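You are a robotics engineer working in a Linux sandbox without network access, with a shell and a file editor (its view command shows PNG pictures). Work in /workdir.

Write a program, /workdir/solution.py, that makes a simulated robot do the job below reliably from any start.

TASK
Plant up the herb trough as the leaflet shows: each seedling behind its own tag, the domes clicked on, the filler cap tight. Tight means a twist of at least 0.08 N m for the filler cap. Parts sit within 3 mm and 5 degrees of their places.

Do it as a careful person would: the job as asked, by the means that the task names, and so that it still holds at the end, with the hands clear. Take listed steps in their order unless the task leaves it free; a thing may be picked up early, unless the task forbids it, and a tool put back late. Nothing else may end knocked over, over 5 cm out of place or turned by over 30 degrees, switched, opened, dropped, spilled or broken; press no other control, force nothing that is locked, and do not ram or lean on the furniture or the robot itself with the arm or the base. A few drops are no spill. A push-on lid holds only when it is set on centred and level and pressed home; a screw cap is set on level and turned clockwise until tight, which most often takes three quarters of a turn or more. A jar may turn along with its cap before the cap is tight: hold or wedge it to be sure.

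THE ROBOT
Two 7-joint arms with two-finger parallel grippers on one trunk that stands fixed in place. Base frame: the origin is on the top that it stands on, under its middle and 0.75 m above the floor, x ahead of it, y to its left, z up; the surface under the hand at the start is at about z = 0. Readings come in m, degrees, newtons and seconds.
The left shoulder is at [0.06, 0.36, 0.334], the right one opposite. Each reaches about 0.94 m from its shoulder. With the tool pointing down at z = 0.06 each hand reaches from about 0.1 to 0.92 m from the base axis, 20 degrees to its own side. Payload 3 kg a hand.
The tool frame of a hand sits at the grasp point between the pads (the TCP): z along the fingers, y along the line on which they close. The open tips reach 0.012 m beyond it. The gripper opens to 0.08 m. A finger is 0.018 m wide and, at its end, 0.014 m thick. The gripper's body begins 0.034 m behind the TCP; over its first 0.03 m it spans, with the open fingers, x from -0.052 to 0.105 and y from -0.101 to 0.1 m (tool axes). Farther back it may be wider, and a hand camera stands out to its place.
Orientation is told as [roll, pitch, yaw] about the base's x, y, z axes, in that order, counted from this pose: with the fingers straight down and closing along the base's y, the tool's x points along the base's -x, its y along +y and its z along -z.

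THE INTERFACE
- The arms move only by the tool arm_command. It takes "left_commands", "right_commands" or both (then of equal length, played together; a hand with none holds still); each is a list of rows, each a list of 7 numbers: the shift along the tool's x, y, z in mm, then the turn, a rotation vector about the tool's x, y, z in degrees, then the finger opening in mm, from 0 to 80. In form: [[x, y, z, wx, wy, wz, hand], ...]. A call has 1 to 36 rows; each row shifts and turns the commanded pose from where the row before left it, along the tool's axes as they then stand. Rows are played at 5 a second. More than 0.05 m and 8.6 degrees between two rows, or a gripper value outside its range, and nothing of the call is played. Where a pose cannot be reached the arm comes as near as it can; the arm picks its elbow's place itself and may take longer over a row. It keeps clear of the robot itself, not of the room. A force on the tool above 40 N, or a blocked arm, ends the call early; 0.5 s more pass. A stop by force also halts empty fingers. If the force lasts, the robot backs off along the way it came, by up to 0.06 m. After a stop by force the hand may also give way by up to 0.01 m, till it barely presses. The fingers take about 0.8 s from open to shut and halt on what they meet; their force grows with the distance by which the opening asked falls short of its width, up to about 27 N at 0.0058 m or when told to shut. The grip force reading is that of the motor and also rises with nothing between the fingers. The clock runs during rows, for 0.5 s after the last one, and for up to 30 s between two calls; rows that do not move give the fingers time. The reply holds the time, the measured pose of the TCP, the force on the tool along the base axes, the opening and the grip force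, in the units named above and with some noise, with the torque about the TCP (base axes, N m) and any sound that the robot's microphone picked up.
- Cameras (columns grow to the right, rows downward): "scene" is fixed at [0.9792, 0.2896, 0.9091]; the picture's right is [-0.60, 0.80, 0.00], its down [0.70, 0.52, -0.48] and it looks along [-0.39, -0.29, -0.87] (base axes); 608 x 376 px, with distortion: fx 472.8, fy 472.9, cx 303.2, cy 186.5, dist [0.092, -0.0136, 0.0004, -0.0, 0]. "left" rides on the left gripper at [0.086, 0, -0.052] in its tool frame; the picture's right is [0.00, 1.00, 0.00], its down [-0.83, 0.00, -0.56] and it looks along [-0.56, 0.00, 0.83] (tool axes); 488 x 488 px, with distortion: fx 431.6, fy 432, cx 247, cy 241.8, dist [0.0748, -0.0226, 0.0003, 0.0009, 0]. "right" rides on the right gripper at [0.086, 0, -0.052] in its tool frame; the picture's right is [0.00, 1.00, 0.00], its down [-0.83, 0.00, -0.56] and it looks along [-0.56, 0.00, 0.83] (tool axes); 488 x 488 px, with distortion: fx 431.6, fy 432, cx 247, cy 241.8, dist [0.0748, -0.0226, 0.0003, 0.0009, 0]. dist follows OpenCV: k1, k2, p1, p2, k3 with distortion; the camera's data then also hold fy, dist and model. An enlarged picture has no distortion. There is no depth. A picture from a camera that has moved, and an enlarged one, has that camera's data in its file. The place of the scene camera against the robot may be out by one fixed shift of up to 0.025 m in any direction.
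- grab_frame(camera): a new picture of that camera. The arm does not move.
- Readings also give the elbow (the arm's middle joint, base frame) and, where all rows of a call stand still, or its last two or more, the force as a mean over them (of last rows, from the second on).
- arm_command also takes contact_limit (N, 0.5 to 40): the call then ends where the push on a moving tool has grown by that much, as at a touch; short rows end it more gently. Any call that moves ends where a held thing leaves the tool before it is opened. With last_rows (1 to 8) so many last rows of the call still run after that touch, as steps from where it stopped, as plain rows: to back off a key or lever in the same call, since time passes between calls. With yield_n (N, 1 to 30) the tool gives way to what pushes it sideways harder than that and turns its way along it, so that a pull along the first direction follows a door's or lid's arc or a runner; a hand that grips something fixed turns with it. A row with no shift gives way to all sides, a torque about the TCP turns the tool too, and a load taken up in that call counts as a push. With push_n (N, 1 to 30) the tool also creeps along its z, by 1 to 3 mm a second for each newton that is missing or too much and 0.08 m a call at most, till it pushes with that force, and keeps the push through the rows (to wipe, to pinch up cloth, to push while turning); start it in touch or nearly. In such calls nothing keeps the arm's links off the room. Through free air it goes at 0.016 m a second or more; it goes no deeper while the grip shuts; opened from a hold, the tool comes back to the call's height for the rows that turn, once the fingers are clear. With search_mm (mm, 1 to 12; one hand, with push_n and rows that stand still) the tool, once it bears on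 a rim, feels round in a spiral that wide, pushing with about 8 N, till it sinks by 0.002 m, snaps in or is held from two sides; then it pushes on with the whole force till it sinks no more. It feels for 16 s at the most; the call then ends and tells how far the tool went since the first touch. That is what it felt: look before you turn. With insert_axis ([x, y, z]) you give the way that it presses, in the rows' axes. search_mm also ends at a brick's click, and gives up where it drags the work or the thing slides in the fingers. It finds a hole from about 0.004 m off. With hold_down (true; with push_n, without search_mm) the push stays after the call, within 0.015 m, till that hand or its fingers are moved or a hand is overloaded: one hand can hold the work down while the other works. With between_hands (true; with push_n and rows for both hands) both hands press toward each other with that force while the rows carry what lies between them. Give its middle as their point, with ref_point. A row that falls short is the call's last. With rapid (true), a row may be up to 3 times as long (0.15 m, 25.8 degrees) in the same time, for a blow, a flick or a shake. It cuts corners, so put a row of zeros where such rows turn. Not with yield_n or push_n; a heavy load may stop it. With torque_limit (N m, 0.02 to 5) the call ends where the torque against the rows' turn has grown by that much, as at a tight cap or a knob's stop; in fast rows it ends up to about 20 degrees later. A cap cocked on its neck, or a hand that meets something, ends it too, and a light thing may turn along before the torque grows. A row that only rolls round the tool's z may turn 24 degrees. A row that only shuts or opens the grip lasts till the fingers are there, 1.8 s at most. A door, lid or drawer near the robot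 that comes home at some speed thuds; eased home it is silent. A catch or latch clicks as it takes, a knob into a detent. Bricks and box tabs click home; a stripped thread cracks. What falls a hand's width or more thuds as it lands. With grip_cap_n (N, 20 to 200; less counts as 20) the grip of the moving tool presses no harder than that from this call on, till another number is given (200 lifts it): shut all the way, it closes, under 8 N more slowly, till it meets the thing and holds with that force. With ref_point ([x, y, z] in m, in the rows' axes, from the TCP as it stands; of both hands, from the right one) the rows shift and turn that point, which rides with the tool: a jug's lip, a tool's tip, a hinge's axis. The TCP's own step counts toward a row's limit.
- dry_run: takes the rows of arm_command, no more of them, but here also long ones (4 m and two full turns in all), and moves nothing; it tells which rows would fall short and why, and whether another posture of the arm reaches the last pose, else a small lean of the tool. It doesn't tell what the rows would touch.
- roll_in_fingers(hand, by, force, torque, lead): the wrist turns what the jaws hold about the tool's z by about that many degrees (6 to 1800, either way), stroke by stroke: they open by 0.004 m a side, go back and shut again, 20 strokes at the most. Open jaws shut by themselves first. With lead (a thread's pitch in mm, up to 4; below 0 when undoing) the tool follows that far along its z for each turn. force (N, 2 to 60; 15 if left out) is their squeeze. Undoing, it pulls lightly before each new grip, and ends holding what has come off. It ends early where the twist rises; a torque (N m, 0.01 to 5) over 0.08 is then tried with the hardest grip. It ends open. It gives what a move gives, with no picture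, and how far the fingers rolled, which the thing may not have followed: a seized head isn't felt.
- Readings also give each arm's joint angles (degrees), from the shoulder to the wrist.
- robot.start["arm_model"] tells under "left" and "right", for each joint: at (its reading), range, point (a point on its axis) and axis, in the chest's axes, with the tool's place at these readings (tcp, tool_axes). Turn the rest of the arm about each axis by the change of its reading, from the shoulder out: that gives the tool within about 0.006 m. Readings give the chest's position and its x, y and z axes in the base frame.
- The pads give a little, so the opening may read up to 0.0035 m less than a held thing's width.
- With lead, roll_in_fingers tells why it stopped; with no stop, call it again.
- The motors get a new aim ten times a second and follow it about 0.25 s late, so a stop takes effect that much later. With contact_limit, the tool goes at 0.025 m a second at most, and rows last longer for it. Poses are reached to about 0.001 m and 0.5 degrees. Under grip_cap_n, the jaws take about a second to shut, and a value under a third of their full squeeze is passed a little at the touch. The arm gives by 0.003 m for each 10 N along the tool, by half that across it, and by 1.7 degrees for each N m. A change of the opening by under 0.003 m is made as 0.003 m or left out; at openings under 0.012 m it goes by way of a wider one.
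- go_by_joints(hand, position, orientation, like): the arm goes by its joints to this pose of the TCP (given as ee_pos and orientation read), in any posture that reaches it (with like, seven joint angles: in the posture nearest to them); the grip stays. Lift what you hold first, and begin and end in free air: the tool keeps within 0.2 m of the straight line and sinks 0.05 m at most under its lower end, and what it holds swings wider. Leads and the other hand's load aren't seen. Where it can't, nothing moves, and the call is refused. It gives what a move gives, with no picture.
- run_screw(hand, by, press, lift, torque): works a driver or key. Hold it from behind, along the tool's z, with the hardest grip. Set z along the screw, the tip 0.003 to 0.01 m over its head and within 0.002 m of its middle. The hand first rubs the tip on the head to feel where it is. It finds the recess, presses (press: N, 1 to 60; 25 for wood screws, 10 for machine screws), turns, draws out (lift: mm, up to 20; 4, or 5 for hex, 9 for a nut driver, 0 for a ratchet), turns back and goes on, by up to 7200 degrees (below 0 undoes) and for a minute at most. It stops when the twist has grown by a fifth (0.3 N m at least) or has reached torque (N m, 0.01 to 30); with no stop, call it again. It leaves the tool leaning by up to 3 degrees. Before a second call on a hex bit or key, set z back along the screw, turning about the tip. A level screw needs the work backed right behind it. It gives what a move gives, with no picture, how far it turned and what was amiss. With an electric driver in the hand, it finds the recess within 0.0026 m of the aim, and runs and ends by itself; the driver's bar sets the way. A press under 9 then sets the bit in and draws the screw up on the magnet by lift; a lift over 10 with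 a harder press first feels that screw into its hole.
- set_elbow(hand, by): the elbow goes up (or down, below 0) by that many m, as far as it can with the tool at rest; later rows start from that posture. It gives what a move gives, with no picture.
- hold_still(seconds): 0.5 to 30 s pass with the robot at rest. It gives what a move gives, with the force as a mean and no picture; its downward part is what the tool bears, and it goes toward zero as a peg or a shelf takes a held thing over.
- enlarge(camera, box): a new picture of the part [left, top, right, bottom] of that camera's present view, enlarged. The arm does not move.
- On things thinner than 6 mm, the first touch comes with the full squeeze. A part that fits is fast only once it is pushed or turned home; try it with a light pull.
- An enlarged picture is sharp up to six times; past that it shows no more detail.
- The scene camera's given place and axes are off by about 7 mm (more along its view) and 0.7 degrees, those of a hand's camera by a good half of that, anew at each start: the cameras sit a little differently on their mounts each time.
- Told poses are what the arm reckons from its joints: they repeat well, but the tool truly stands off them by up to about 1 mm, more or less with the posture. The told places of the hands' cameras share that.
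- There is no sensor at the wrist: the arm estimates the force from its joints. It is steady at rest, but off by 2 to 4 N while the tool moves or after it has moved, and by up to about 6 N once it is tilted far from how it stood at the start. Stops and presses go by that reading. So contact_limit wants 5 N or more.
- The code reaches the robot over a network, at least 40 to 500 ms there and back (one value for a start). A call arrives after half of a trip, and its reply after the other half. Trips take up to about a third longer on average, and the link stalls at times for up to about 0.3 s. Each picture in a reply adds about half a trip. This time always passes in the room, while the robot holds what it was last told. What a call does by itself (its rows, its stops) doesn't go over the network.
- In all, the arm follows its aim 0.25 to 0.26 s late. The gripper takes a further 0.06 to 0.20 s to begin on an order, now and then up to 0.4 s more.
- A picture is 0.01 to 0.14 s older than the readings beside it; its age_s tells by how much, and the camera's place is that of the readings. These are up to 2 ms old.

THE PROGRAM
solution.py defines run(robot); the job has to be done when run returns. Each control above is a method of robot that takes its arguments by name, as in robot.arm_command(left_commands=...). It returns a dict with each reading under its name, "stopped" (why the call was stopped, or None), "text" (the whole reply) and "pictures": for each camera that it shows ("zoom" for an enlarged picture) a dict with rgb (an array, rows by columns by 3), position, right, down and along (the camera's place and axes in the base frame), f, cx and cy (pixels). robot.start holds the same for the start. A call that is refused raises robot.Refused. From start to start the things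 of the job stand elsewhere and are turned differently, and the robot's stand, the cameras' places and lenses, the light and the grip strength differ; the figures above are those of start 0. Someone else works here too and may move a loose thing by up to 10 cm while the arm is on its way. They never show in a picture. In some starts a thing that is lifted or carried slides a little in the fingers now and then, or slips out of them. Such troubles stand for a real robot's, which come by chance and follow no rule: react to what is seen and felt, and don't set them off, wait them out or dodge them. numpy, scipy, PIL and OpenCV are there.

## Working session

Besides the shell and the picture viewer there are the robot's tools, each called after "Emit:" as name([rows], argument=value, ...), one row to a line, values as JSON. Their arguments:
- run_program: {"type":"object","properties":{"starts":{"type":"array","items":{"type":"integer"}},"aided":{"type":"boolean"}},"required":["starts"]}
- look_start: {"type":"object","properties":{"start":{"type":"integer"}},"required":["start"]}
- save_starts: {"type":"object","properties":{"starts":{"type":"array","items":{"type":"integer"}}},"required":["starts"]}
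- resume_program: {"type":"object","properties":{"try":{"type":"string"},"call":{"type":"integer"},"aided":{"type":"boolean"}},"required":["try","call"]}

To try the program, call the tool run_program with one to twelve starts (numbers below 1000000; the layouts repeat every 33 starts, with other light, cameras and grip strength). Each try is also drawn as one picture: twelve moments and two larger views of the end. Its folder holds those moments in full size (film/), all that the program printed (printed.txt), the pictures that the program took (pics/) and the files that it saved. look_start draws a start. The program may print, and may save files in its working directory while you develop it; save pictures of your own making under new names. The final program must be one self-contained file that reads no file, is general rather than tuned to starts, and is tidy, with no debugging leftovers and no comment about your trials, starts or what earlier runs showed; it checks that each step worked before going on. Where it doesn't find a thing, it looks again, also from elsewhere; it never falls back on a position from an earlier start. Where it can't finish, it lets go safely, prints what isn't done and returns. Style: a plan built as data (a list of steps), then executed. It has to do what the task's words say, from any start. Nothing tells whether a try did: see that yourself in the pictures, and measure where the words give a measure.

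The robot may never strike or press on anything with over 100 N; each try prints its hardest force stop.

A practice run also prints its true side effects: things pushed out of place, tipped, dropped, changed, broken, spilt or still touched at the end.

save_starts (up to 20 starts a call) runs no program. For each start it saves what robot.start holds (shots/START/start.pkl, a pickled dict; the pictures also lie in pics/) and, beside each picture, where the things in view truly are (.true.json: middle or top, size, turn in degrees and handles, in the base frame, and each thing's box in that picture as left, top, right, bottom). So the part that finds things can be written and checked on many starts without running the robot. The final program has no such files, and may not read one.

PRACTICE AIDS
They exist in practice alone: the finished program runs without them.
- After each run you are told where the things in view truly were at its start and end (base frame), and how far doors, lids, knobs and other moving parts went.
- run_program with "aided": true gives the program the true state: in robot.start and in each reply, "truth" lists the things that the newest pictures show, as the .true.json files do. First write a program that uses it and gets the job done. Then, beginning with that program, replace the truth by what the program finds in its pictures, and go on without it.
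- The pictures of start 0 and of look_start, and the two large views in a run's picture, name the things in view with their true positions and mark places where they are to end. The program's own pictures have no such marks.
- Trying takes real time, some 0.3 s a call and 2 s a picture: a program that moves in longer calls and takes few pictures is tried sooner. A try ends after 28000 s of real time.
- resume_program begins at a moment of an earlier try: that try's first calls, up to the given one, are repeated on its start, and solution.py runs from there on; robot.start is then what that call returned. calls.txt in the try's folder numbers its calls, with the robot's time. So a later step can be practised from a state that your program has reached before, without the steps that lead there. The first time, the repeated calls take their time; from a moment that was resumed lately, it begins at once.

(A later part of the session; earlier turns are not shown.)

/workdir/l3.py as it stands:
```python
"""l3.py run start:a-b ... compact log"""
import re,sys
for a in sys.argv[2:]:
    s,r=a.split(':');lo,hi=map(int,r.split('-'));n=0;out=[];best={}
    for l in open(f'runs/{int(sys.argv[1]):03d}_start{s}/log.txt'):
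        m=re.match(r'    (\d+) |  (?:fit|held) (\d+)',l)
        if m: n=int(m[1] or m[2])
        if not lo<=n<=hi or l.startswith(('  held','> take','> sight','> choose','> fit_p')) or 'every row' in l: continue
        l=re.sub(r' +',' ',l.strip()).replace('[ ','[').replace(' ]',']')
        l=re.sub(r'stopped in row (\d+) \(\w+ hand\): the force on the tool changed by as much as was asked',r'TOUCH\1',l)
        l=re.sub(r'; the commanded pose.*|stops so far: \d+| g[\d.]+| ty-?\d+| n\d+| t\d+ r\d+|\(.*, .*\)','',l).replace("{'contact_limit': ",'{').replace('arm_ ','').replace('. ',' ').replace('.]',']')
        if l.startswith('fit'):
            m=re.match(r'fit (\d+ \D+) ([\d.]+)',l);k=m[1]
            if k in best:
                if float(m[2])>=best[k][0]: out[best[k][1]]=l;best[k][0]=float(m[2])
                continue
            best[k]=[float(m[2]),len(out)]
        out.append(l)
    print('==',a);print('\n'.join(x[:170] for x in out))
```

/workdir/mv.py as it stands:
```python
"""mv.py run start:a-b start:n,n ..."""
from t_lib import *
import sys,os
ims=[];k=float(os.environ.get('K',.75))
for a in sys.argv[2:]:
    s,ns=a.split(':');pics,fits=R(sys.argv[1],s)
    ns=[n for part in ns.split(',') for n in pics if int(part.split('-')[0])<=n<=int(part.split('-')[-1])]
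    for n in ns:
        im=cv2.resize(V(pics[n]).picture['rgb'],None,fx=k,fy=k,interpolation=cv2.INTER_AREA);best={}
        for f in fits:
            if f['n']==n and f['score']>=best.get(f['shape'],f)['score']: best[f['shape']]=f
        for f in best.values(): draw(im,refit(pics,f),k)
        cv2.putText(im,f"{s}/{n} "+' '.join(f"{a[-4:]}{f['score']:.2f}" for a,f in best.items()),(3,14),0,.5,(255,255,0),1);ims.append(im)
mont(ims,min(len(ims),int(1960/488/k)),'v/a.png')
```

```bash
cd /workdir && python l3.py 31 10:76-100 10:136-146 10:318-385 | grep -v "^fit.*deck" | cut -c1-140; grep -c . runs/031_start10/log.txt; grep "^>" runs/031_start10/log.txt | tail -1
```

```text
== 10:76-100
fit 76 pot 0.85 0.91 [722.2 -228.7 44.1] y29.0 l[0.4 -0.2] d [-0.7 0.2 -0] ERR [0.1 1.1 -1.4] tt0
77 r 3 [722.2 -229.1 148.2] [0 -0.7 29] F [-0.3 0.5 -0.4] w48.8
78 r 12 [721.3 -230.2 157.9] [0.3 35.9 29.3] F [0 0.6 -2.1] w48.8 right hand out of reach, approached as far as the arm can: row 8 (row 8: t
PRINT pot: the right hand fell short of its goal
> recover
79 r 4 [719.7 -230.7 187.8] [0.3 35.8 29.3] F [-1.1 0.3 -2.3] w48.8 right hand out of reach, approached as far as the arm can: row 2 (row 2:
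fit 80 pot 0.73 0.91 [688.7 -246.9 140.3] y29.1 l[-17.2 31.9] d [-0.2 0 0.2] ERR [-0.6 0.5 -1.3] tt37
> set_down right
81 r 11 [722.4 -228.1 91.9] [-0.6 -0.3 29.1] F [0.3 -0.5 -1.5] w48.8
fit 82 pot 0.87 0.91 [722.2 -228.2 32.8] y29.1 l[-0.4 -0] d [0 -0.1 0] ERR [0.2 1 -1.7] tt1
83 r 3 [722.2 -229.3 68.2] [-0.1 -0.4 29.1] F [0 -0.2 0.2] w48.8
fit 84 pot 0.81 0.91 [722 -229 9] y29.1 l[0.1 0.1] d [-0 -0 0] ERR [0 1 -1.5] tt0
85 r 2 [722.2 -229.4 68.2] [-0.1 -0.4 29.1] F [0.1 -0.2 0.3] w48.8
86 r 16 {6} [722.9 -229 58] [-0.1 -0.4 29.1] F [-1 -0.6 0.8] w48.8 TOUCH15
87 r 3 [722.9 -228.9 57.9] [-0.1 -0.4 29.1] F [-0.9 -0.5 0.8] w57.8
88 r 4 [722.3 -229.4 138.2] [-0.1 -0.4 29.1] F [0.2 0.3 0.7] w57.8
89 r 12 [592.7 -73.1 248.2] [0 33.9 28.3] F [-1.3 0.9 -0.6] w79.8
SAVE c90
91 r 11 [721.3 -229.2 238.8] [0.2 24.6 11.3] F [-1.3 -0.3 0] w79.8
> pick right pot at45.5 lean0
95 r 12 [723 -228.5 111.1] [0.3 -0.1 29.7] F [-0.4 -0.5 0.5] w65.8
fit 96 pot 0.95 1.00 [722.3 -229 -1.2] y28.5 l[-0.2 0.3] d [0 0 -0.1] ERR [0.4 0.1 -1.7] tt0
97 r 8 {8} [721.9 -228.7 80.1] [-0.2 0.2 29.7] F [-0.3 0.1 2.4] w65.8
fit 98 pot 0.89 1.00 [722.5 -229.1 -0.8] y27.7 l[-0 -0] d [0.3 -0.1 -5.8] ERR [0.5 -0 -1.3] tt0
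99 r 6 {8} [722.1 -229.2 57] [-0.2 0.1 29.7] F [0.5 0.3 0.5] w65.8
100 r 3 [722.1 -229.2 57] [-0.2 0.1 29.7] F [0.6 0.3 0.5] w49.0
== 10:136-146
136 r 3 [558.3 224.4 151] [-0.2 55.2 140.6] F [-0.6 0.1 -0.4] w31.2
PRINT basil seedling: DEV DROP 0.19
> recover
137 r 4 [558 223.7 201] [-0.2 55.2 140.6] F [-0.7 0 0.1] w31.2
fit 138 pinched 0.21 0.80 [576.7 208.2 174.7] y140.6 l[-25.9 -31.5] d [-1.8 0.8 2] ERR [20.8 -83.7 160.5] tt0
139 r 36 [591.3 -71.8 248.7] [-0.3 33.9 28.8] F [-1.7 0.8 -1.8] w80.0
140 r 4 [591.7 -73.9 249.7] [-0.1 34.4 28.2] F [-2.6 0.7 -1.2] w80.0
SAVE c141
142 r 22 [400.2 -558 359.1] [0.1 0.3 -0.2] F [-0.4 1 0.3] w80.0
143 l 19 [623.9 189 236.2] [0.1 34.2 -16.6] F [0.4 -1.9 -1.9] w80.0
scene basil seedling None
missing ['basil seedling']
145 l 9 [514 224.2 324.4] [-0.4 14.3 -17.1] F [1.8 -1.7 -1.1] w80.0
scene dome [422.9 301.4 2.1] y8.4 l[-0.3 -0.1]
missing ['basil seedling']
== 10:318-385
318 r 22 [592.1 -74.2 248] [0.2 33.8 28.4] F [-1.6 1.2 -1.8] w80.0
SAVE c319
320 r 22 [400 -558.1 361.9] [-0.3 0.3 -0.1] F [-0.3 1.3 2.1] w80.0
321 l 16 [657.4 335.4 233.1] [0.1 34 -1.9] F [0.2 -2.6 -2.3] w80.0
scene basil tag [633.8 344.6 6] y118.9 l[-1.5 3.5]
scene basil tag [616.1 344.4 6] y105.2 l[-0 0]
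missing ['basil seedling']
> pick left basil tag at24 lean0
325 l 21 [639.6 346.9 95.7] [-3.6 0.4 -61.5] F [0.7 -3 -0.4] w19.8
fit 326 basil tag+ 0.40 1.00 [633.1 358.3 6] y119.6 l[1.3 -2.4] d [0.4 0.7 0] ERR [-2.7 11.9 7] tt128
PRINT basil tag: the basil tag is not where it was
> recover
327 l 3 [643 347.9 146.1] [-3.6 0.4 -61.5] F [2 -0.8 -1] w19.8
328 l 17 [399.7 556.9 359.9] [0.5 -0.2 -0.1] F [2.3 -3.2 -1.4] w19.8
329 r 22 [591.1 -74.5 247.7] [0 34.1 28.3] F [-2.2 1.1 0.8] w80.0
SAVE c330
331 r 22 [400.5 -557.8 359.6] [0.1 -0.2 0] F [0.1 1.5 0.3] w80.0
332 l 16 [677.8 342.7 235.6] [-0.3 34.1 -1.5] F [0.6 -3 -1.8] w80.0
scene basil tag [621.8 339.2 24.6] y118.4 l[-62.3 113.5]
missing ['basil seedling']
> make_room basil tag
> pick left chive seedling at28.5 lean0
336 l 36 [540.9 304.6 98.2] [-0.6 -0.5 -137] F [2.1 -2.2 -0.6] w41.8
337 l 1 [540.8 304.6 98.2] [-0.6 -0.6 -137] F [2.1 -2.1 -0.6] w41.8
fit 338 basil seedling 0.91 1.00 [540 304.8 4.6] y-135.7 l[-0.1 0.3] d [-0.3 0.4 -0.4] ERR [0.1 -0.2 -1.9] tt0
339 l 8 {8} [539.7 304 70.7] [0.3 0 -137.4] F [0.9 -1.9 -0.1] w41.8
fit 340 basil seedling 0.88 1.00 [540.3 304.9 4.6] y-156.1 l[0 0.2] d [-0 -0 -0] ERR [0.4 -0.1 -1.9] tt0
341 l 7 {8} [539.3 305.2 43.6] [0.3 0 -137.5] F [1.8 -0.7 0.8] w41.8
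342 l 1 [539.3 305.2 43.6] [0.3 0 -137.5] F [1.7 -0.7 0.8] w35.8
343 l 1 [539.3 305.1 43.5] [0.3 0 -137.5] F [1.8 -0.7 0.7] w32.0
344 l 1 [539.3 305.1 43.5] [0.3 0 -137.5] F [1.7 -0.7 0.8] w36.0
345 l 1 [539.5 305.1 44.4] [0.3 0 -137.5] F [-0.1 -2.2 0] w32.0
346 l 1 [539.5 305.1 44.3] [0.3 0 -137.5] F [-0.1 -2.2 -0.1] w36.0
347 l 1 [539.6 305 44.5] [0.3 0 -137.5] F [-0.4 -1.8 -1.5] w32.0
348 l 1 [539.6 305 44.4] [0.3 0 -137.5] F [-0.4 -1.8 -1.5] w36.0
349 l 1 [539.1 305.8 44.4] [0.3 0 -137.5] F [0.1 -1.9 -2.6] w31.4
350 l 3 [539.1 305.8 44.4] [0.3 0 -137.5] F [0 -1.9 -2.7] w31.4
351 l 6 {30} [539.4 305.9 66.2] [0.3 0.1 -137.5] F [0.4 -2.8 -0.8] w31.8
352 l 3 [539.1 305.2 88.9] [0.3 0.1 -137.5] F [2.2 -2.7 -0.5] w31.8
fit 353 pinched 0.87 0.97 [540.5 306 50.4] y-137.4 l[1.2 -1.6] d [-1 -0.8 0.9] ERR [0.6 0.3 -0.1] tt0
> set_down left
354 l 7 [560.8 240.2 79.5] [0.1 -0.2 -120.1] F [2.2 -2.5 -0.1] w31.8
fit 355 pinched 0.90 0.97 [561.5 241.1 40.5] y-120.0 l[0.2 -0] d [0.1 0.4 0.2] ERR [0.5 -0 -1] tt0
356 l 3 [559.8 239.1 54.3] [0.1 -0.2 -120.1] F [0.1 -2.3 -0.6] w31.8
fit 357 pinched 0.93 0.94 [560.8 240.3 15.6] y-119.9 l[0.2 -0.1] d [0.1 0.2 0.1] ERR [0.8 1.1 -0.9] tt0
358 l 2 [558.8 240.1 53.1] [0.1 -0.2 -120.1] F [2.2 -1.8 -0.3] w31.8
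359 l 16 {6} [559.7 238.7 39.2] [0.1 -0.2 -120.1] F [1.8 -4.2 2.2] w31.8
360 l 3 [559.8 238.6 39.2] [0.1 -0.2 -120.1] F [1.7 -4.1 0.7] w40.8
361 l 4 [559.9 238.6 119.1] [0.1 -0.2 -120.1] F [1.6 -2.9 -1.8] w40.8
362 l 33 [664.9 337.1 233.2] [0.2 34.3 -1.8] F [0.5 -1.4 -2.4] w79.8
scene chive seedling [559 237.5 -0.5] y-120.9 l[0.5 0.3]
missing ['basil seedling']
> make_room basil tag
> pick left basil tag at19 lean90
366 l 14 [676.6 370 59] [0.1 40.7 29.3] F [-0.6 -3.9 -0.2] w51.8
fit 367 basil tag 0.92 1.00 [621.8 339.2 29.1] y118.7 l[-62.8 114.1] d [-0 -0 -0.1] ERR [-0.5 0.2 -1.2] tt128
368 l 8 {8} [657.8 360.1 36.2] [0.2 40.7 28.9] F [1.6 -3.6 -0.5] w51.8
fit 369 basil tag 0.91 1.00 [622 339.2 28.7] y118.7 l[-62.7 113.5] d [-0 -0 -0.1] ERR [-0.2 0.2 -1.5] tt128
370 l 6 {8} [648.4 353.5 20.2] [-0.1 39.5 28.7] F [2.4 -3.7 -0.4] w51.8 TOUCH6
371 l 2 [648.4 353.2 21.1] [-0.2 39.6 28.6] F [0.5 -4.1 -2.1] w51.8
372 l 3 [648.4 353.2 21.1] [-0.2 39.6 28.6] F [0.5 -4.3 -1.9] w38.8
373 l 6 {30} [648 353.3 42.5] [-0.2 39.6 28.6] F [-0.5 -2.3 -1] w38.8
374 l 3 [648.2 353.4 66] [-0.2 39.6 28.6] F [0.1 -4.9 -1.1] w38.8
fit 375 basil tag 0.90 0.79 [622.4 339.1 73.7] y118.4 l[-62 113.9] d [0.2 -0.1 0.1] ERR [0.2 0.1 -0.5] tt128
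> set_down left
376 l 36 [480.8 -46.1 113.4] [-5.7 -12.2 -126.8] F [-0.7 -0.6 -0.2] w38.8
377 l 27 [392.1 -255.5 54] [-0.1 -0.3 149.9] F [1.3 -2 -0.6] w38.8
fit 378 basil tag 0.88 0.78 [416.2 -269.4 41.2] y-120.2 l[-45.1 -77.5] d [0 -0 0.1] ERR [-0.2 0.2 -0.7] tt88
379 l 3 [392.3 -255.6 29] [-0.4 0.1 149.9] F [2.4 -1.9 -1.1] w38.8
fit 380 basil tag 0.88 0.78 [417 -269.6 16.3] y-120.4 l[-45.2 -77.9] d [0.1 0 0.1] ERR [-0.4 -0.1 -0.7] tt88
381 l 2 [391.3 -255.2 29.1] [0 0.4 149.9] F [2.2 -1.9 -0.3] w38.8
382 l 17 {6} [393.4 -256.2 14.5] [-0.1 -0.3 149.9] F [1.4 -0.7 1.5] w38.8
383 l 3 [393.3 -256.3 13.3] [-0.1 -0.3 149.9] F [-0.5 -1.2 0.1] w49.8
384 l 4 [393 -256.3 94.2] [0 -0.3 149.9] F [2 -1.4 -1] w49.8
385 l 36 [397.6 503 343.3] [-0.1 -0.2 -13.8] F [1.1 -4.1 -0.3] w49.8
761
> check_seated right dome dome(-90.0, 8.0, 4) t1013 r1075
```

```bash
cd /workdir && python l3.py 31 10:390-425 | grep -v "^fit.*deck" | cut -c1-140; python mv.py 31 10:144-148 10:322,333 10:396-416
```

```text
== 10:390-425
390 r 36 [407.7 -264.8 67] [0.1 5.1 150.1] F [0.3 1 1.7] w19.6
391 r 2 [408.9 -264.8 66] [0.1 5.1 150] F [0.7 1.3 1.5] w19.6
fit 392 basil tag 0.93 1.00 [417.4 -270.3 1.3] y-119.8 l[-46.2 -79.8] d [-0.2 0.1 -0.4] ERR [-1 0.2 -1.4] tt90
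393 r 9 {8} [410.3 -267.1 33.9] [-0.1 2.3 150.1] F [0.9 1.3 2.1] w19.6
fit 394 basil tag 0.86 0.70 [418 -270.8 1.9] y-119.6 l[-45.8 -79.7] d [-0.3 0.2 -0.5] ERR [-0.5 -0.3 -0.8] tt90
395 r 6 {8} [412.4 -267.2 12.5] [0.2 1.9 150.1] F [0.7 0.8 2.5] w19.6 TOUCH6
396 r 2 [412.5 -268.4 13.5] [0.3 1.9 150.1] F [-0.4 0.6 -0.1] w19.6
397 r 3 [412.5 -268.3 13.4] [0.3 1.9 150.1] F [-0.5 0.6 -0.1] w6.8
398 r 6 {30} [412.2 -267.7 36.2] [0.2 1.9 150.1] F [0.3 0.7 0.8] w6.8
399 r 3 [412.5 -268 58.8] [0.3 1.9 150.1] F [-2.1 0.1 1.3] w6.8
fit 400 basil tag 0.90 0.10 [417.6 -271 47.2] y-119.7 l[-45.6 -79.4] d [-0 0 0.2] ERR [0.1 0.5 -0.3] tt90
> hand_over right
401 r 24 [520.4 -180.5 250.1] [-0.4 -44.9 90.4] F [1.4 2.2 1.3] w6.8
fit 402 basil tag 0.98 0.10 [520.5 -176.1 238.1] y-180.0 l[-44.6 -0.3] d [-0 0 -0] ERR [0.4 0.2 -0.4] tt43
403 l 25 [519.2 -59.8 356.8] [-44.6 -0.3 -0.1] F [-1.5 -1.9 2.1] w19.8
404 l 6 [520.2 -111.9 303] [-44.4 -0.5 0] F [0.6 -3.5 1.5] w19.8
fit 405 basil tag 0.99 0.87 [520.5 -176.8 239] y179.5 l[-45.2 -0.8] d [0.1 -0.1 0] ERR [0.3 -0.3 0.4] tt43
406 l 8 {8} [520.3 -134.7 280.6] [-44.8 -1.1 0] F [0 -1.9 -1.1] w19.8
fit 407 basil tag 0.97 0.86 [520.6 -176.4 238.8] y179.3 l[-44.7 -1] d [0.1 0 -0] ERR [0.3 -0 0.3] tt43
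408 l 6 {8} [520.1 -152.1 263.9] [-45.2 -1.6 0] F [0.7 -1 0.8] w19.8
409 l 3 [520.2 -151.7 264] [-44.7 -1.5 0] F [-0.4 0.4 1.3] w2.2
410 r 3 [520.4 -180.7 250.3] [-0.5 -44.8 90.5] F [1 2.1 1.8] w19.8
411 r 5 [519.8 -244.5 313.9] [-0.4 -44.8 90.4] F [1.5 2.6 2.4] w19.8
fit 412 basil tag 0.86 0.57 [520.8 -176.6 239.5] y179.4 l[-45.2 -1.4] d [0.1 -0.2 0.3] ERR [0.4 -0.1 0.9] tt45
413 r 30 [399.1 -558.2 358.6] [0.2 -0.3 0.1] F [0.6 1.3 -0.1] w19.8
> set_in left basil tag
415 l 30 [588.8 -186.2 127.6] [0.2 -0.1 -92.5] F [1.7 -2.2 -1.1] w2.2
fit 416 basil tag 0.94 0.57 [588.8 -186.4 93.8] y87.4 l[-0.3 0.2] d [-0 -0.3 0.9] ERR [-0.2 -0.3 1.8] tt1
417 l 3 [589.4 -185.9 107.8] [0.2 -0.1 -92.5] F [2 -0.4 0.2] w2.2
fit 418 basil tag 0.94 0.56 [589.3 -185.8 73.8] y87.4 l[-0.3 0.1] d [0 -0.1 -0.2] ERR [0.4 0.2 1.8] tt1
419 l 14 {6} [589.8 -185.6 96.9] [0.1 0.4 -92.5] F [0.5 -2.3 -0.8] w2.2
420 l 14 {14} [590.1 -186.2 86.5] [0.1 0.5 -92.6] F [0.1 0 9.5] w2.2
421 l 3 [589.9 -186.2 86.5] [0.1 0.5 -92.6] F [0.9 -0.9 -1.3] w12.4
422 l 4 [589.8 -185.8 141.4] [0.1 0.5 -92.6] F [0.8 -1.5 -1] w12.4
423 l 2 [589 -185.7 146.9] [0.1 0.5 -92.6] F [2.2 -2.7 -1.6] w12.4
> check_seated left basil tag basil tag
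fit 424 basil tag 1.00 0.87 [590.1 -185.8 51.7] y87.8 l[-0.2 -0.4] d [0.5 -0.1 0.1] ERR [-0.1 0.3 0.7] tt0
STEP 11 dome call 424
SAVE c424
425 l 23 [526.8 114.1 245] [0.3 33.9 -27.7] F [-0.6 -3.1 -2.4] w80.0
missing ['basil seedling']
```

View /workdir/v/a.png

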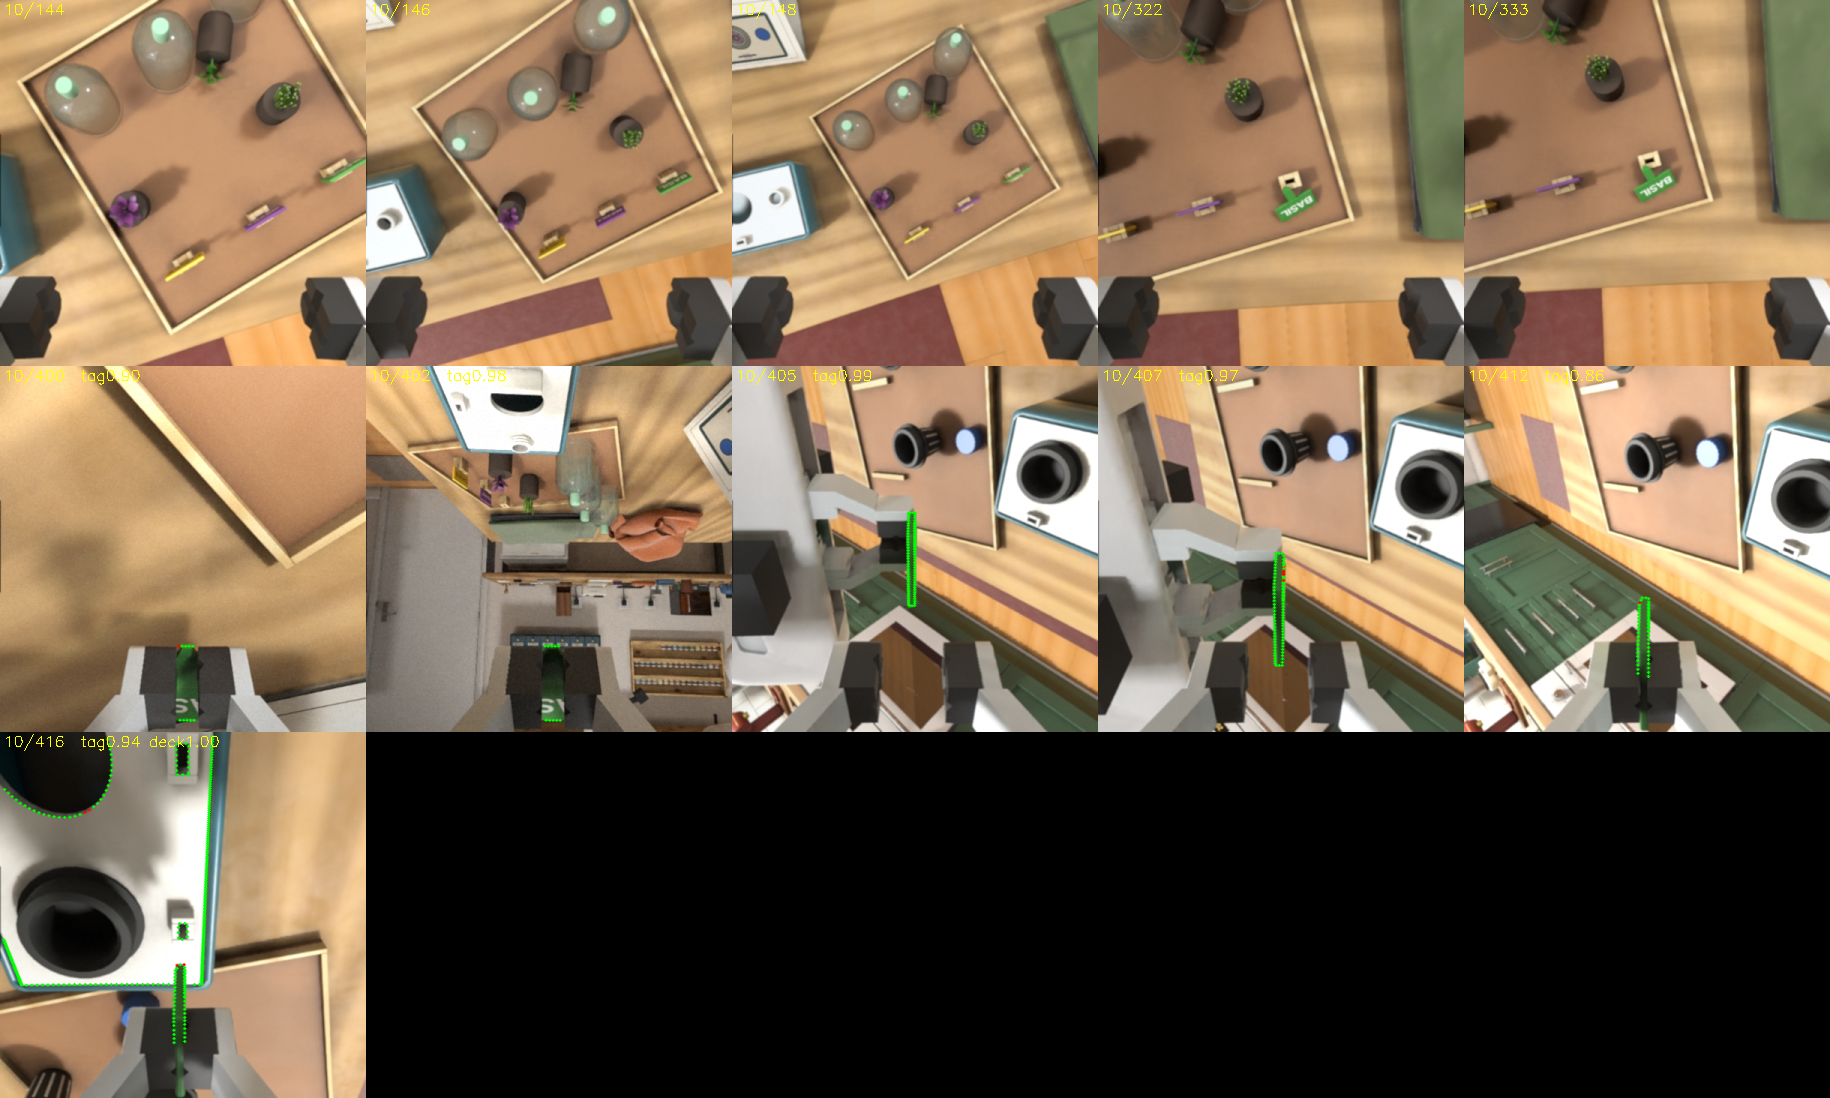

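```bash
cd /workdir && wc -l src/*.py && cat build.sh res.sh && cat src/a_head.py src/b_shapes.py
```

```text
  130 src/a_head.py
  163 src/b_shapes.py
  522 src/c_vision.py
  186 src/d_arm.py
  632 src/e_job.py
 1633 total
#!/bin/sh
# ./build.sh [dev]
cd /workdir
cat src/a_head.py src/b_shapes.py src/c_vision.py src/d_arm.py src/e_job.py > solution.py
[ "$1" = dev ] && cat dev_wrap.py $2 >> solution.py
python -m py_compile solution.py && wc -l solution.py
#!/bin/sh
# res.sh run start step [stop] [extra.py]: dev build that resumes at that step
cd /workdir; d=$(ls -d runs/$(printf %03d $1)_start$2)
./build.sh dev $5
python - <<PY
import base64
b=open('$d/state$3.pkl','rb').read()
open('solution.py','a').write(f"import base64\n_D['blob']=base64.b64decode({base64.b64encode(b)!r})\n_D['stop']=${4:-99}\n")
PY
echo $d; grep "^STEP $3 " $d/log.txt
"""Plants up the herb trough: deck, filler cap, pots, seedlings, tags, domes.

Lengths are in mm, angles in degrees, poses are 4 x 4 matrices in the base frame.
Things are found by colour and located by fitting their edges in the hand cameras' pictures.
"""
import itertools
from contextlib import suppress
from dataclasses import dataclass, field
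from functools import cached_property

import cv2
import numpy as np
from scipy.ndimage import gaussian_filter1d
from scipy.spatial import ConvexHull
from scipy.spatial.transform import Rotation


class Trouble(Exception):
    """A step did not go as it should."""


class Stuck(Trouble):
    """A part did not go into its seat, and is still held."""


class Strayed(Stuck):
    """The trough is not where it was."""


class OutOfReach(Trouble):
    """No hand can take a thing in the way that was asked."""


# ---------------------------------------------------------------- geometry

inv = np.linalg.inv
norm = np.linalg.norm
DOWN = np.diag([-1.0, 1.0, -1.0, 1.0])


def shift(x=0.0, y=0.0, z=0.0):
    pose = np.eye(4)
    pose[:3, 3] = x, y, z
    return pose


def turn(x=0.0, y=0.0, z=0.0):
    pose = np.eye(4)
    pose[:3, :3] = cv2.Rodrigues(np.radians([float(x), float(y), float(z)]))[0]
    return pose


def turn_of(pose):
    return Rotation.from_matrix(pose[:3, :3]).as_rotvec(degrees=True)


def carry(pose, points):
    return np.asarray(points, float) @ pose[:3, :3].T + pose[:3, 3]


def nudged(pose, step):
    """The pose shifted by step[:3] and turned about its own origin by step[3:]."""
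    result = turn(*step[3:]) @ pose
    result[:3, 3] = pose[:3, 3] + step[:3]
    return result


def at_height(pose, z):
    return shift(z=z - pose[2, 3]) @ pose


def wrapped(angle):
    return (angle + 180.0) % 360.0 - 180.0


def heading(vector):
    return float(np.degrees(np.arctan2(vector[1], vector[0])))


def tilt_of(pose):
    return float(np.degrees(np.arccos(np.clip(pose[2, 2], -1, 1))))


def swing_between(a, b):
    """The angle between the z axes of two poses."""
    return tilt_of(inv(a) @ b)


def lean_and_yaw(pose):
    """Splits an orientation into a yaw and the lean (a rotation vector) that follows it."""
    axis = np.array([-pose[1, 2], pose[0, 2] + 1e-12, 0.0])
    lean = axis / norm(axis) * tilt_of(pose)
    return lean, heading((turn(*-lean) @ pose)[:, 0])


def yaw_of(pose):
    return lean_and_yaw(pose)[1]


def upright(pose):
    return shift(*pose[:3, 3]) @ turn(z=yaw_of(pose))


def apart(a, b):
    """Distance between two poses as seen from above."""
    return float(norm(a[:2, 3] - b[:2, 3]))


def ring(radius, z, x=0.0, y=0.0, count=36):
    angles = np.linspace(0, 2 * np.pi, count, endpoint=False)
    return np.c_[x + radius * np.cos(angles), y + radius * np.sin(angles), np.full(count, z)]


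def lathe(*profile, x=0.0, y=0.0):
    return np.vstack([ring(radius, z, x, y, 48) for radius, z in profile])


def box(xs, ys, zs):
    return np.array(list(itertools.product(xs, ys, zs)), float)


def frame(x, y, half_x, half_y, z):
    return np.array([[x - half_x, y - half_y, z], [x + half_x, y - half_y, z],
                     [x + half_x, y + half_y, z], [x - half_x, y + half_y, z]], float)


def span(low, high, step):
    return np.linspace(low, high, int(np.ceil((high - low) / step)) + 1)



# ---------------------------------------------------------------- shapes

def tint(usual, other=None):
    """Weights of log red, green and blue whose sum drops by about 1 across a thing's outline.

    The other weights serve where the thing stands before a quite different background.
    """
    return np.array([usual, other or usual], float)


WHITE = tint((0.6, 0.3, 0.6))
DARK = tint((-0.6, -0.4, -0.2))
PEAT = tint((-1.0, -0.3, 0.0), (3.0, -1.0, -1.7))
TEAL = tint((-1.2, 0.4, 0.8))
BLUE = tint((-1.0, -0.3, 1.3))
GLASS = tint((-6.0, 1.5, 0.7))
MINT = tint((-2.5, 4.0, -1.5), (-1.0, 2.0, 0.0))
GREEN = tint((-1.5, 2.0, -0.5))
YELLOW = tint((0.0, 2.0, -1.6))
PURPLE = tint((0.0, -2.0, 1.7))


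class Solid:
    """A convex piece of a thing; with a tint, its silhouette is looked for in pictures."""

    def __init__(self, points, tint=None):
        hull = ConvexHull(points)
        self.points, self.tint = points[hull.vertices], tint
        self.faces = np.unique(hull.equations.round(4), axis=0)
        self.triangles = points[hull.simplices]

    def entry(self, eye, points, margin):
        """Where each sight line enters, in mm beyond its point; infinite where it misses."""
        lines = points - eye
        rate = lines @ self.faces[:, :3].T + 1e-9
        share = (margin - self.faces[:, :3] @ eye - self.faces[:, 3]) / rate
        enter = np.where(rate < 0, share, 0).max(axis=1)
        leave = np.where(rate > 0, share, np.inf).min(axis=1)
        return np.where(enter < leave, (enter - 1) * norm(lines, axis=1), np.inf)

    def skin(self, spacing):
        """Points spread over the surface."""
        found = []
        for a, b, c in self.triangles:
            shares = span(0, 1, spacing / max(norm(b - a), norm(c - a)))
            u, v = (grid.ravel() for grid in np.meshgrid(shares, shares))
            found.append((a + np.outer(u, b - a) + np.outer(v, c - a))[u + v < 1.001])
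        found = np.vstack(found)
        return found[np.unique((found / spacing).round(), axis=0, return_index=True)[1]]


@dataclass
class Loop:
    """A closed edge, with the tint inside it."""
    points: np.ndarray
    tint: np.ndarray
    wall: float = 0.0  # depth of the wall that drops from it: outside it, or (below 0) inside
    owner: Solid = None


@dataclass(eq=False)
class Shape:
    """The form and look of one kind of thing, about its own origin with z up."""
    solids: list  # the first one bears its paint
    marks: list = field(default_factory=list)  # edges other than silhouettes
    fallen: np.ndarray = field(default_factory=lambda: turn(x=90))  # how it lies on its side

    def __post_init__(self):
        self.corners = np.vstack([solid.points for solid in self.solids])
        self.middle = (self.corners.min(axis=0) + self.corners.max(axis=0)) / 2
        self.radius = norm(self.corners - self.middle, axis=1).max()

    def lowest(self, pose):
        return carry(pose, self.corners)[:, 2].min()

    def laid(self, pose, ground):
        """The pose moved up or down until the shape touches that level."""
        return shift(z=ground - self.lowest(pose)) @ pose

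    @cached_property
    def skin(self):
        return np.vstack([solid.skin(max(3.0, self.radius / 25)) for solid in self.solids])


HOLES = {"basil": -90.0, "chive": -20.0, "red kale": 50.0}
HOLE_Y, SOCKET_Y, NECK_X = 8.0, -38.0, 108.0
DECK_LEVEL = 60.0

TROUGH = Shape([Solid(np.vstack([box((-136, 136), (-52, 52), (0, 62)),
                                 box((-138, 138), (-52, 52), (2, 60)),
                                 box((-136, 136), (-54, 54), (2, 60))]), TEAL)])
LEAFLET = Shape([Solid(np.vstack([frame(0, 0, 210, 96, 0), frame(0, 0, 210, 2, 265)]), WHITE)])
DECK = Shape(
    [Solid(box((-132, 132), (-48, 48), (-4, 0))), Solid(box((12.5, 17.5), (-12, 28), (0, 18))),
     Solid(lathe((11, 0), (11, 10.2), x=NECK_X, y=HOLE_Y)),
     *(Solid(box((x - 7.5, x + 7.5), (-43, -33), (0, 8))) for x in HOLES.values())],
    [Loop(frame(0, 0, 132, 48, 0), WHITE, 4), Loop(ring(7.85, 10.2, NECK_X, HOLE_Y), -WHITE, -4),
     *(Loop(ring(21.6, 0, x, HOLE_Y), -WHITE, -4) for x in HOLES.values()),
     *(Loop(frame(x, SOCKET_Y, 4.5, 2, 8), -WHITE, -4) for x in HOLES.values())])
CAP = Shape([Solid(lathe((14.6, 0), (14.6, 16)), BLUE)])
POT = Shape([Solid(lathe((28.5, 38.5), (28.5, 42.2)), DARK),
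             Solid(lathe((24.8, 42.2), (23.8, 53)), DARK),
             Solid(lathe((16.5, 0), (20.2, 38.5)), DARK)],
            [Loop(ring(19.6, 53), 3 * DARK, -2)], turn(x=73))
SEEDLING = Shape([Solid(lathe((6, 37), (13, 50), (12, 63))),
                  Solid(lathe((13.5, 0), (16.5, 6), (16.5, 37)), PEAT)])
PINCHED = Shape([Solid(solid.points * (1, 0.93, 1), solid.tint) for solid in SEEDLING.solids])
DOME = Shape([Solid(lathe((6.7, 69.7), (6.7, 83)), MINT),
              Solid(lathe((25.5, 8), (27.3, 49), (24.8, 59), (18, 65.5), (6.7, 69.7)), GLASS),
              Solid(lathe((27.3, 0), (27.8, 1), (27.8, 8)), GLASS)])
RACK = Shape([Solid(box((-10, 10), (-8, 8), (-1, 18)))])


def tag_shape(colour, *more):
    faces = (-1.4, 1.4)
    plate = np.vstack([box((-20, 20), faces, (19.3, 37)), box((-19, 19), faces, (18.3, 38))])
    return Shape([Solid(plate, colour), Solid(box((-4, 4), faces, (0, 18.3)), colour), *more])


# A paint is a range of log(red / green), log(blue / green) and lightness against the picture's.
PAINTS = {
    "white": ((-0.14, -0.2, 0.12), (0.13, 0.12, 3)), "paper": ((-0.14, -0.19, -0.4), (0.1, 0.1, 3)),
    "teal": ((-2, -0.2, -3), (-0.12, 0.25, 3)), "blue": ((-2, 0.12, -3), (-0.08, 2, 3)),
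    "black": ((-0.12, -0.2, -3), (0.1, 0.1, -0.3)), "mint": ((-0.4, -0.36, 0.15), (0.0, 0.03, 3)),
    "green": ((-2, -3, -3), (-0.3, -0.45, 3)), "olive": ((-0.33, -3, -3), (-0.03, -0.5, 3)),
    "purple": ((0.15, 0.12, -3), (2, 2, 3)), "yellow": ((-0.08, -3, -0.6), (0.36, -0.7, 3)),
    "lime": ((-2, -3, -3), (-0.12, -0.35, 3)), "wood": ((0.03, -1.2, -0.5), (0.7, -0.1, 0.6)),
}


@dataclass(eq=False)
class Kind:
    """What a sort of thing looks like."""
    name: str
    shape: Shape
    paint: str
    level: float  # height on the thing at which its paint shows
    patch: float = 0.0  # radius of that patch of paint; none for the large oblong things
    standing: Shape = None  # its shape where it stands in a rack

    def mark(self, pose):
        """Where its paint shows."""
        return carry(pose, [0, 0, self.level])


KINDS = {kind.name: kind for kind in [
    Kind("trough", TROUGH, "teal", 62), Kind("deck", DECK, "white", 0),
    Kind("leaflet", LEAFLET, "paper", 0), Kind("filler cap", CAP, "blue", 12, 15),
    Kind("pot", POT, "black", 42, 28), Kind("dome", DOME, "mint", 77, 7),
    *(Kind(f"{herb} seedling", SEEDLING, paint, 52, 12)
      for herb, paint in zip(HOLES, ("green", "olive", "purple"))),
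    *(Kind(f"{herb} tag", tag_shape(colour), paint, 32, 12, tag_shape(colour, *RACK.solids))
      for herb, paint, colour in zip(HOLES, ("lime", "yellow", "purple"), (GREEN, YELLOW, PURPLE))),
]}


@dataclass(eq=False)
class Thing:
    kind: Kind
    shape: Shape
    pose: np.ndarray = None  # None while it is not known where the thing is
    state: str = "loose"  # or "held", "seated" or "fixed"
```

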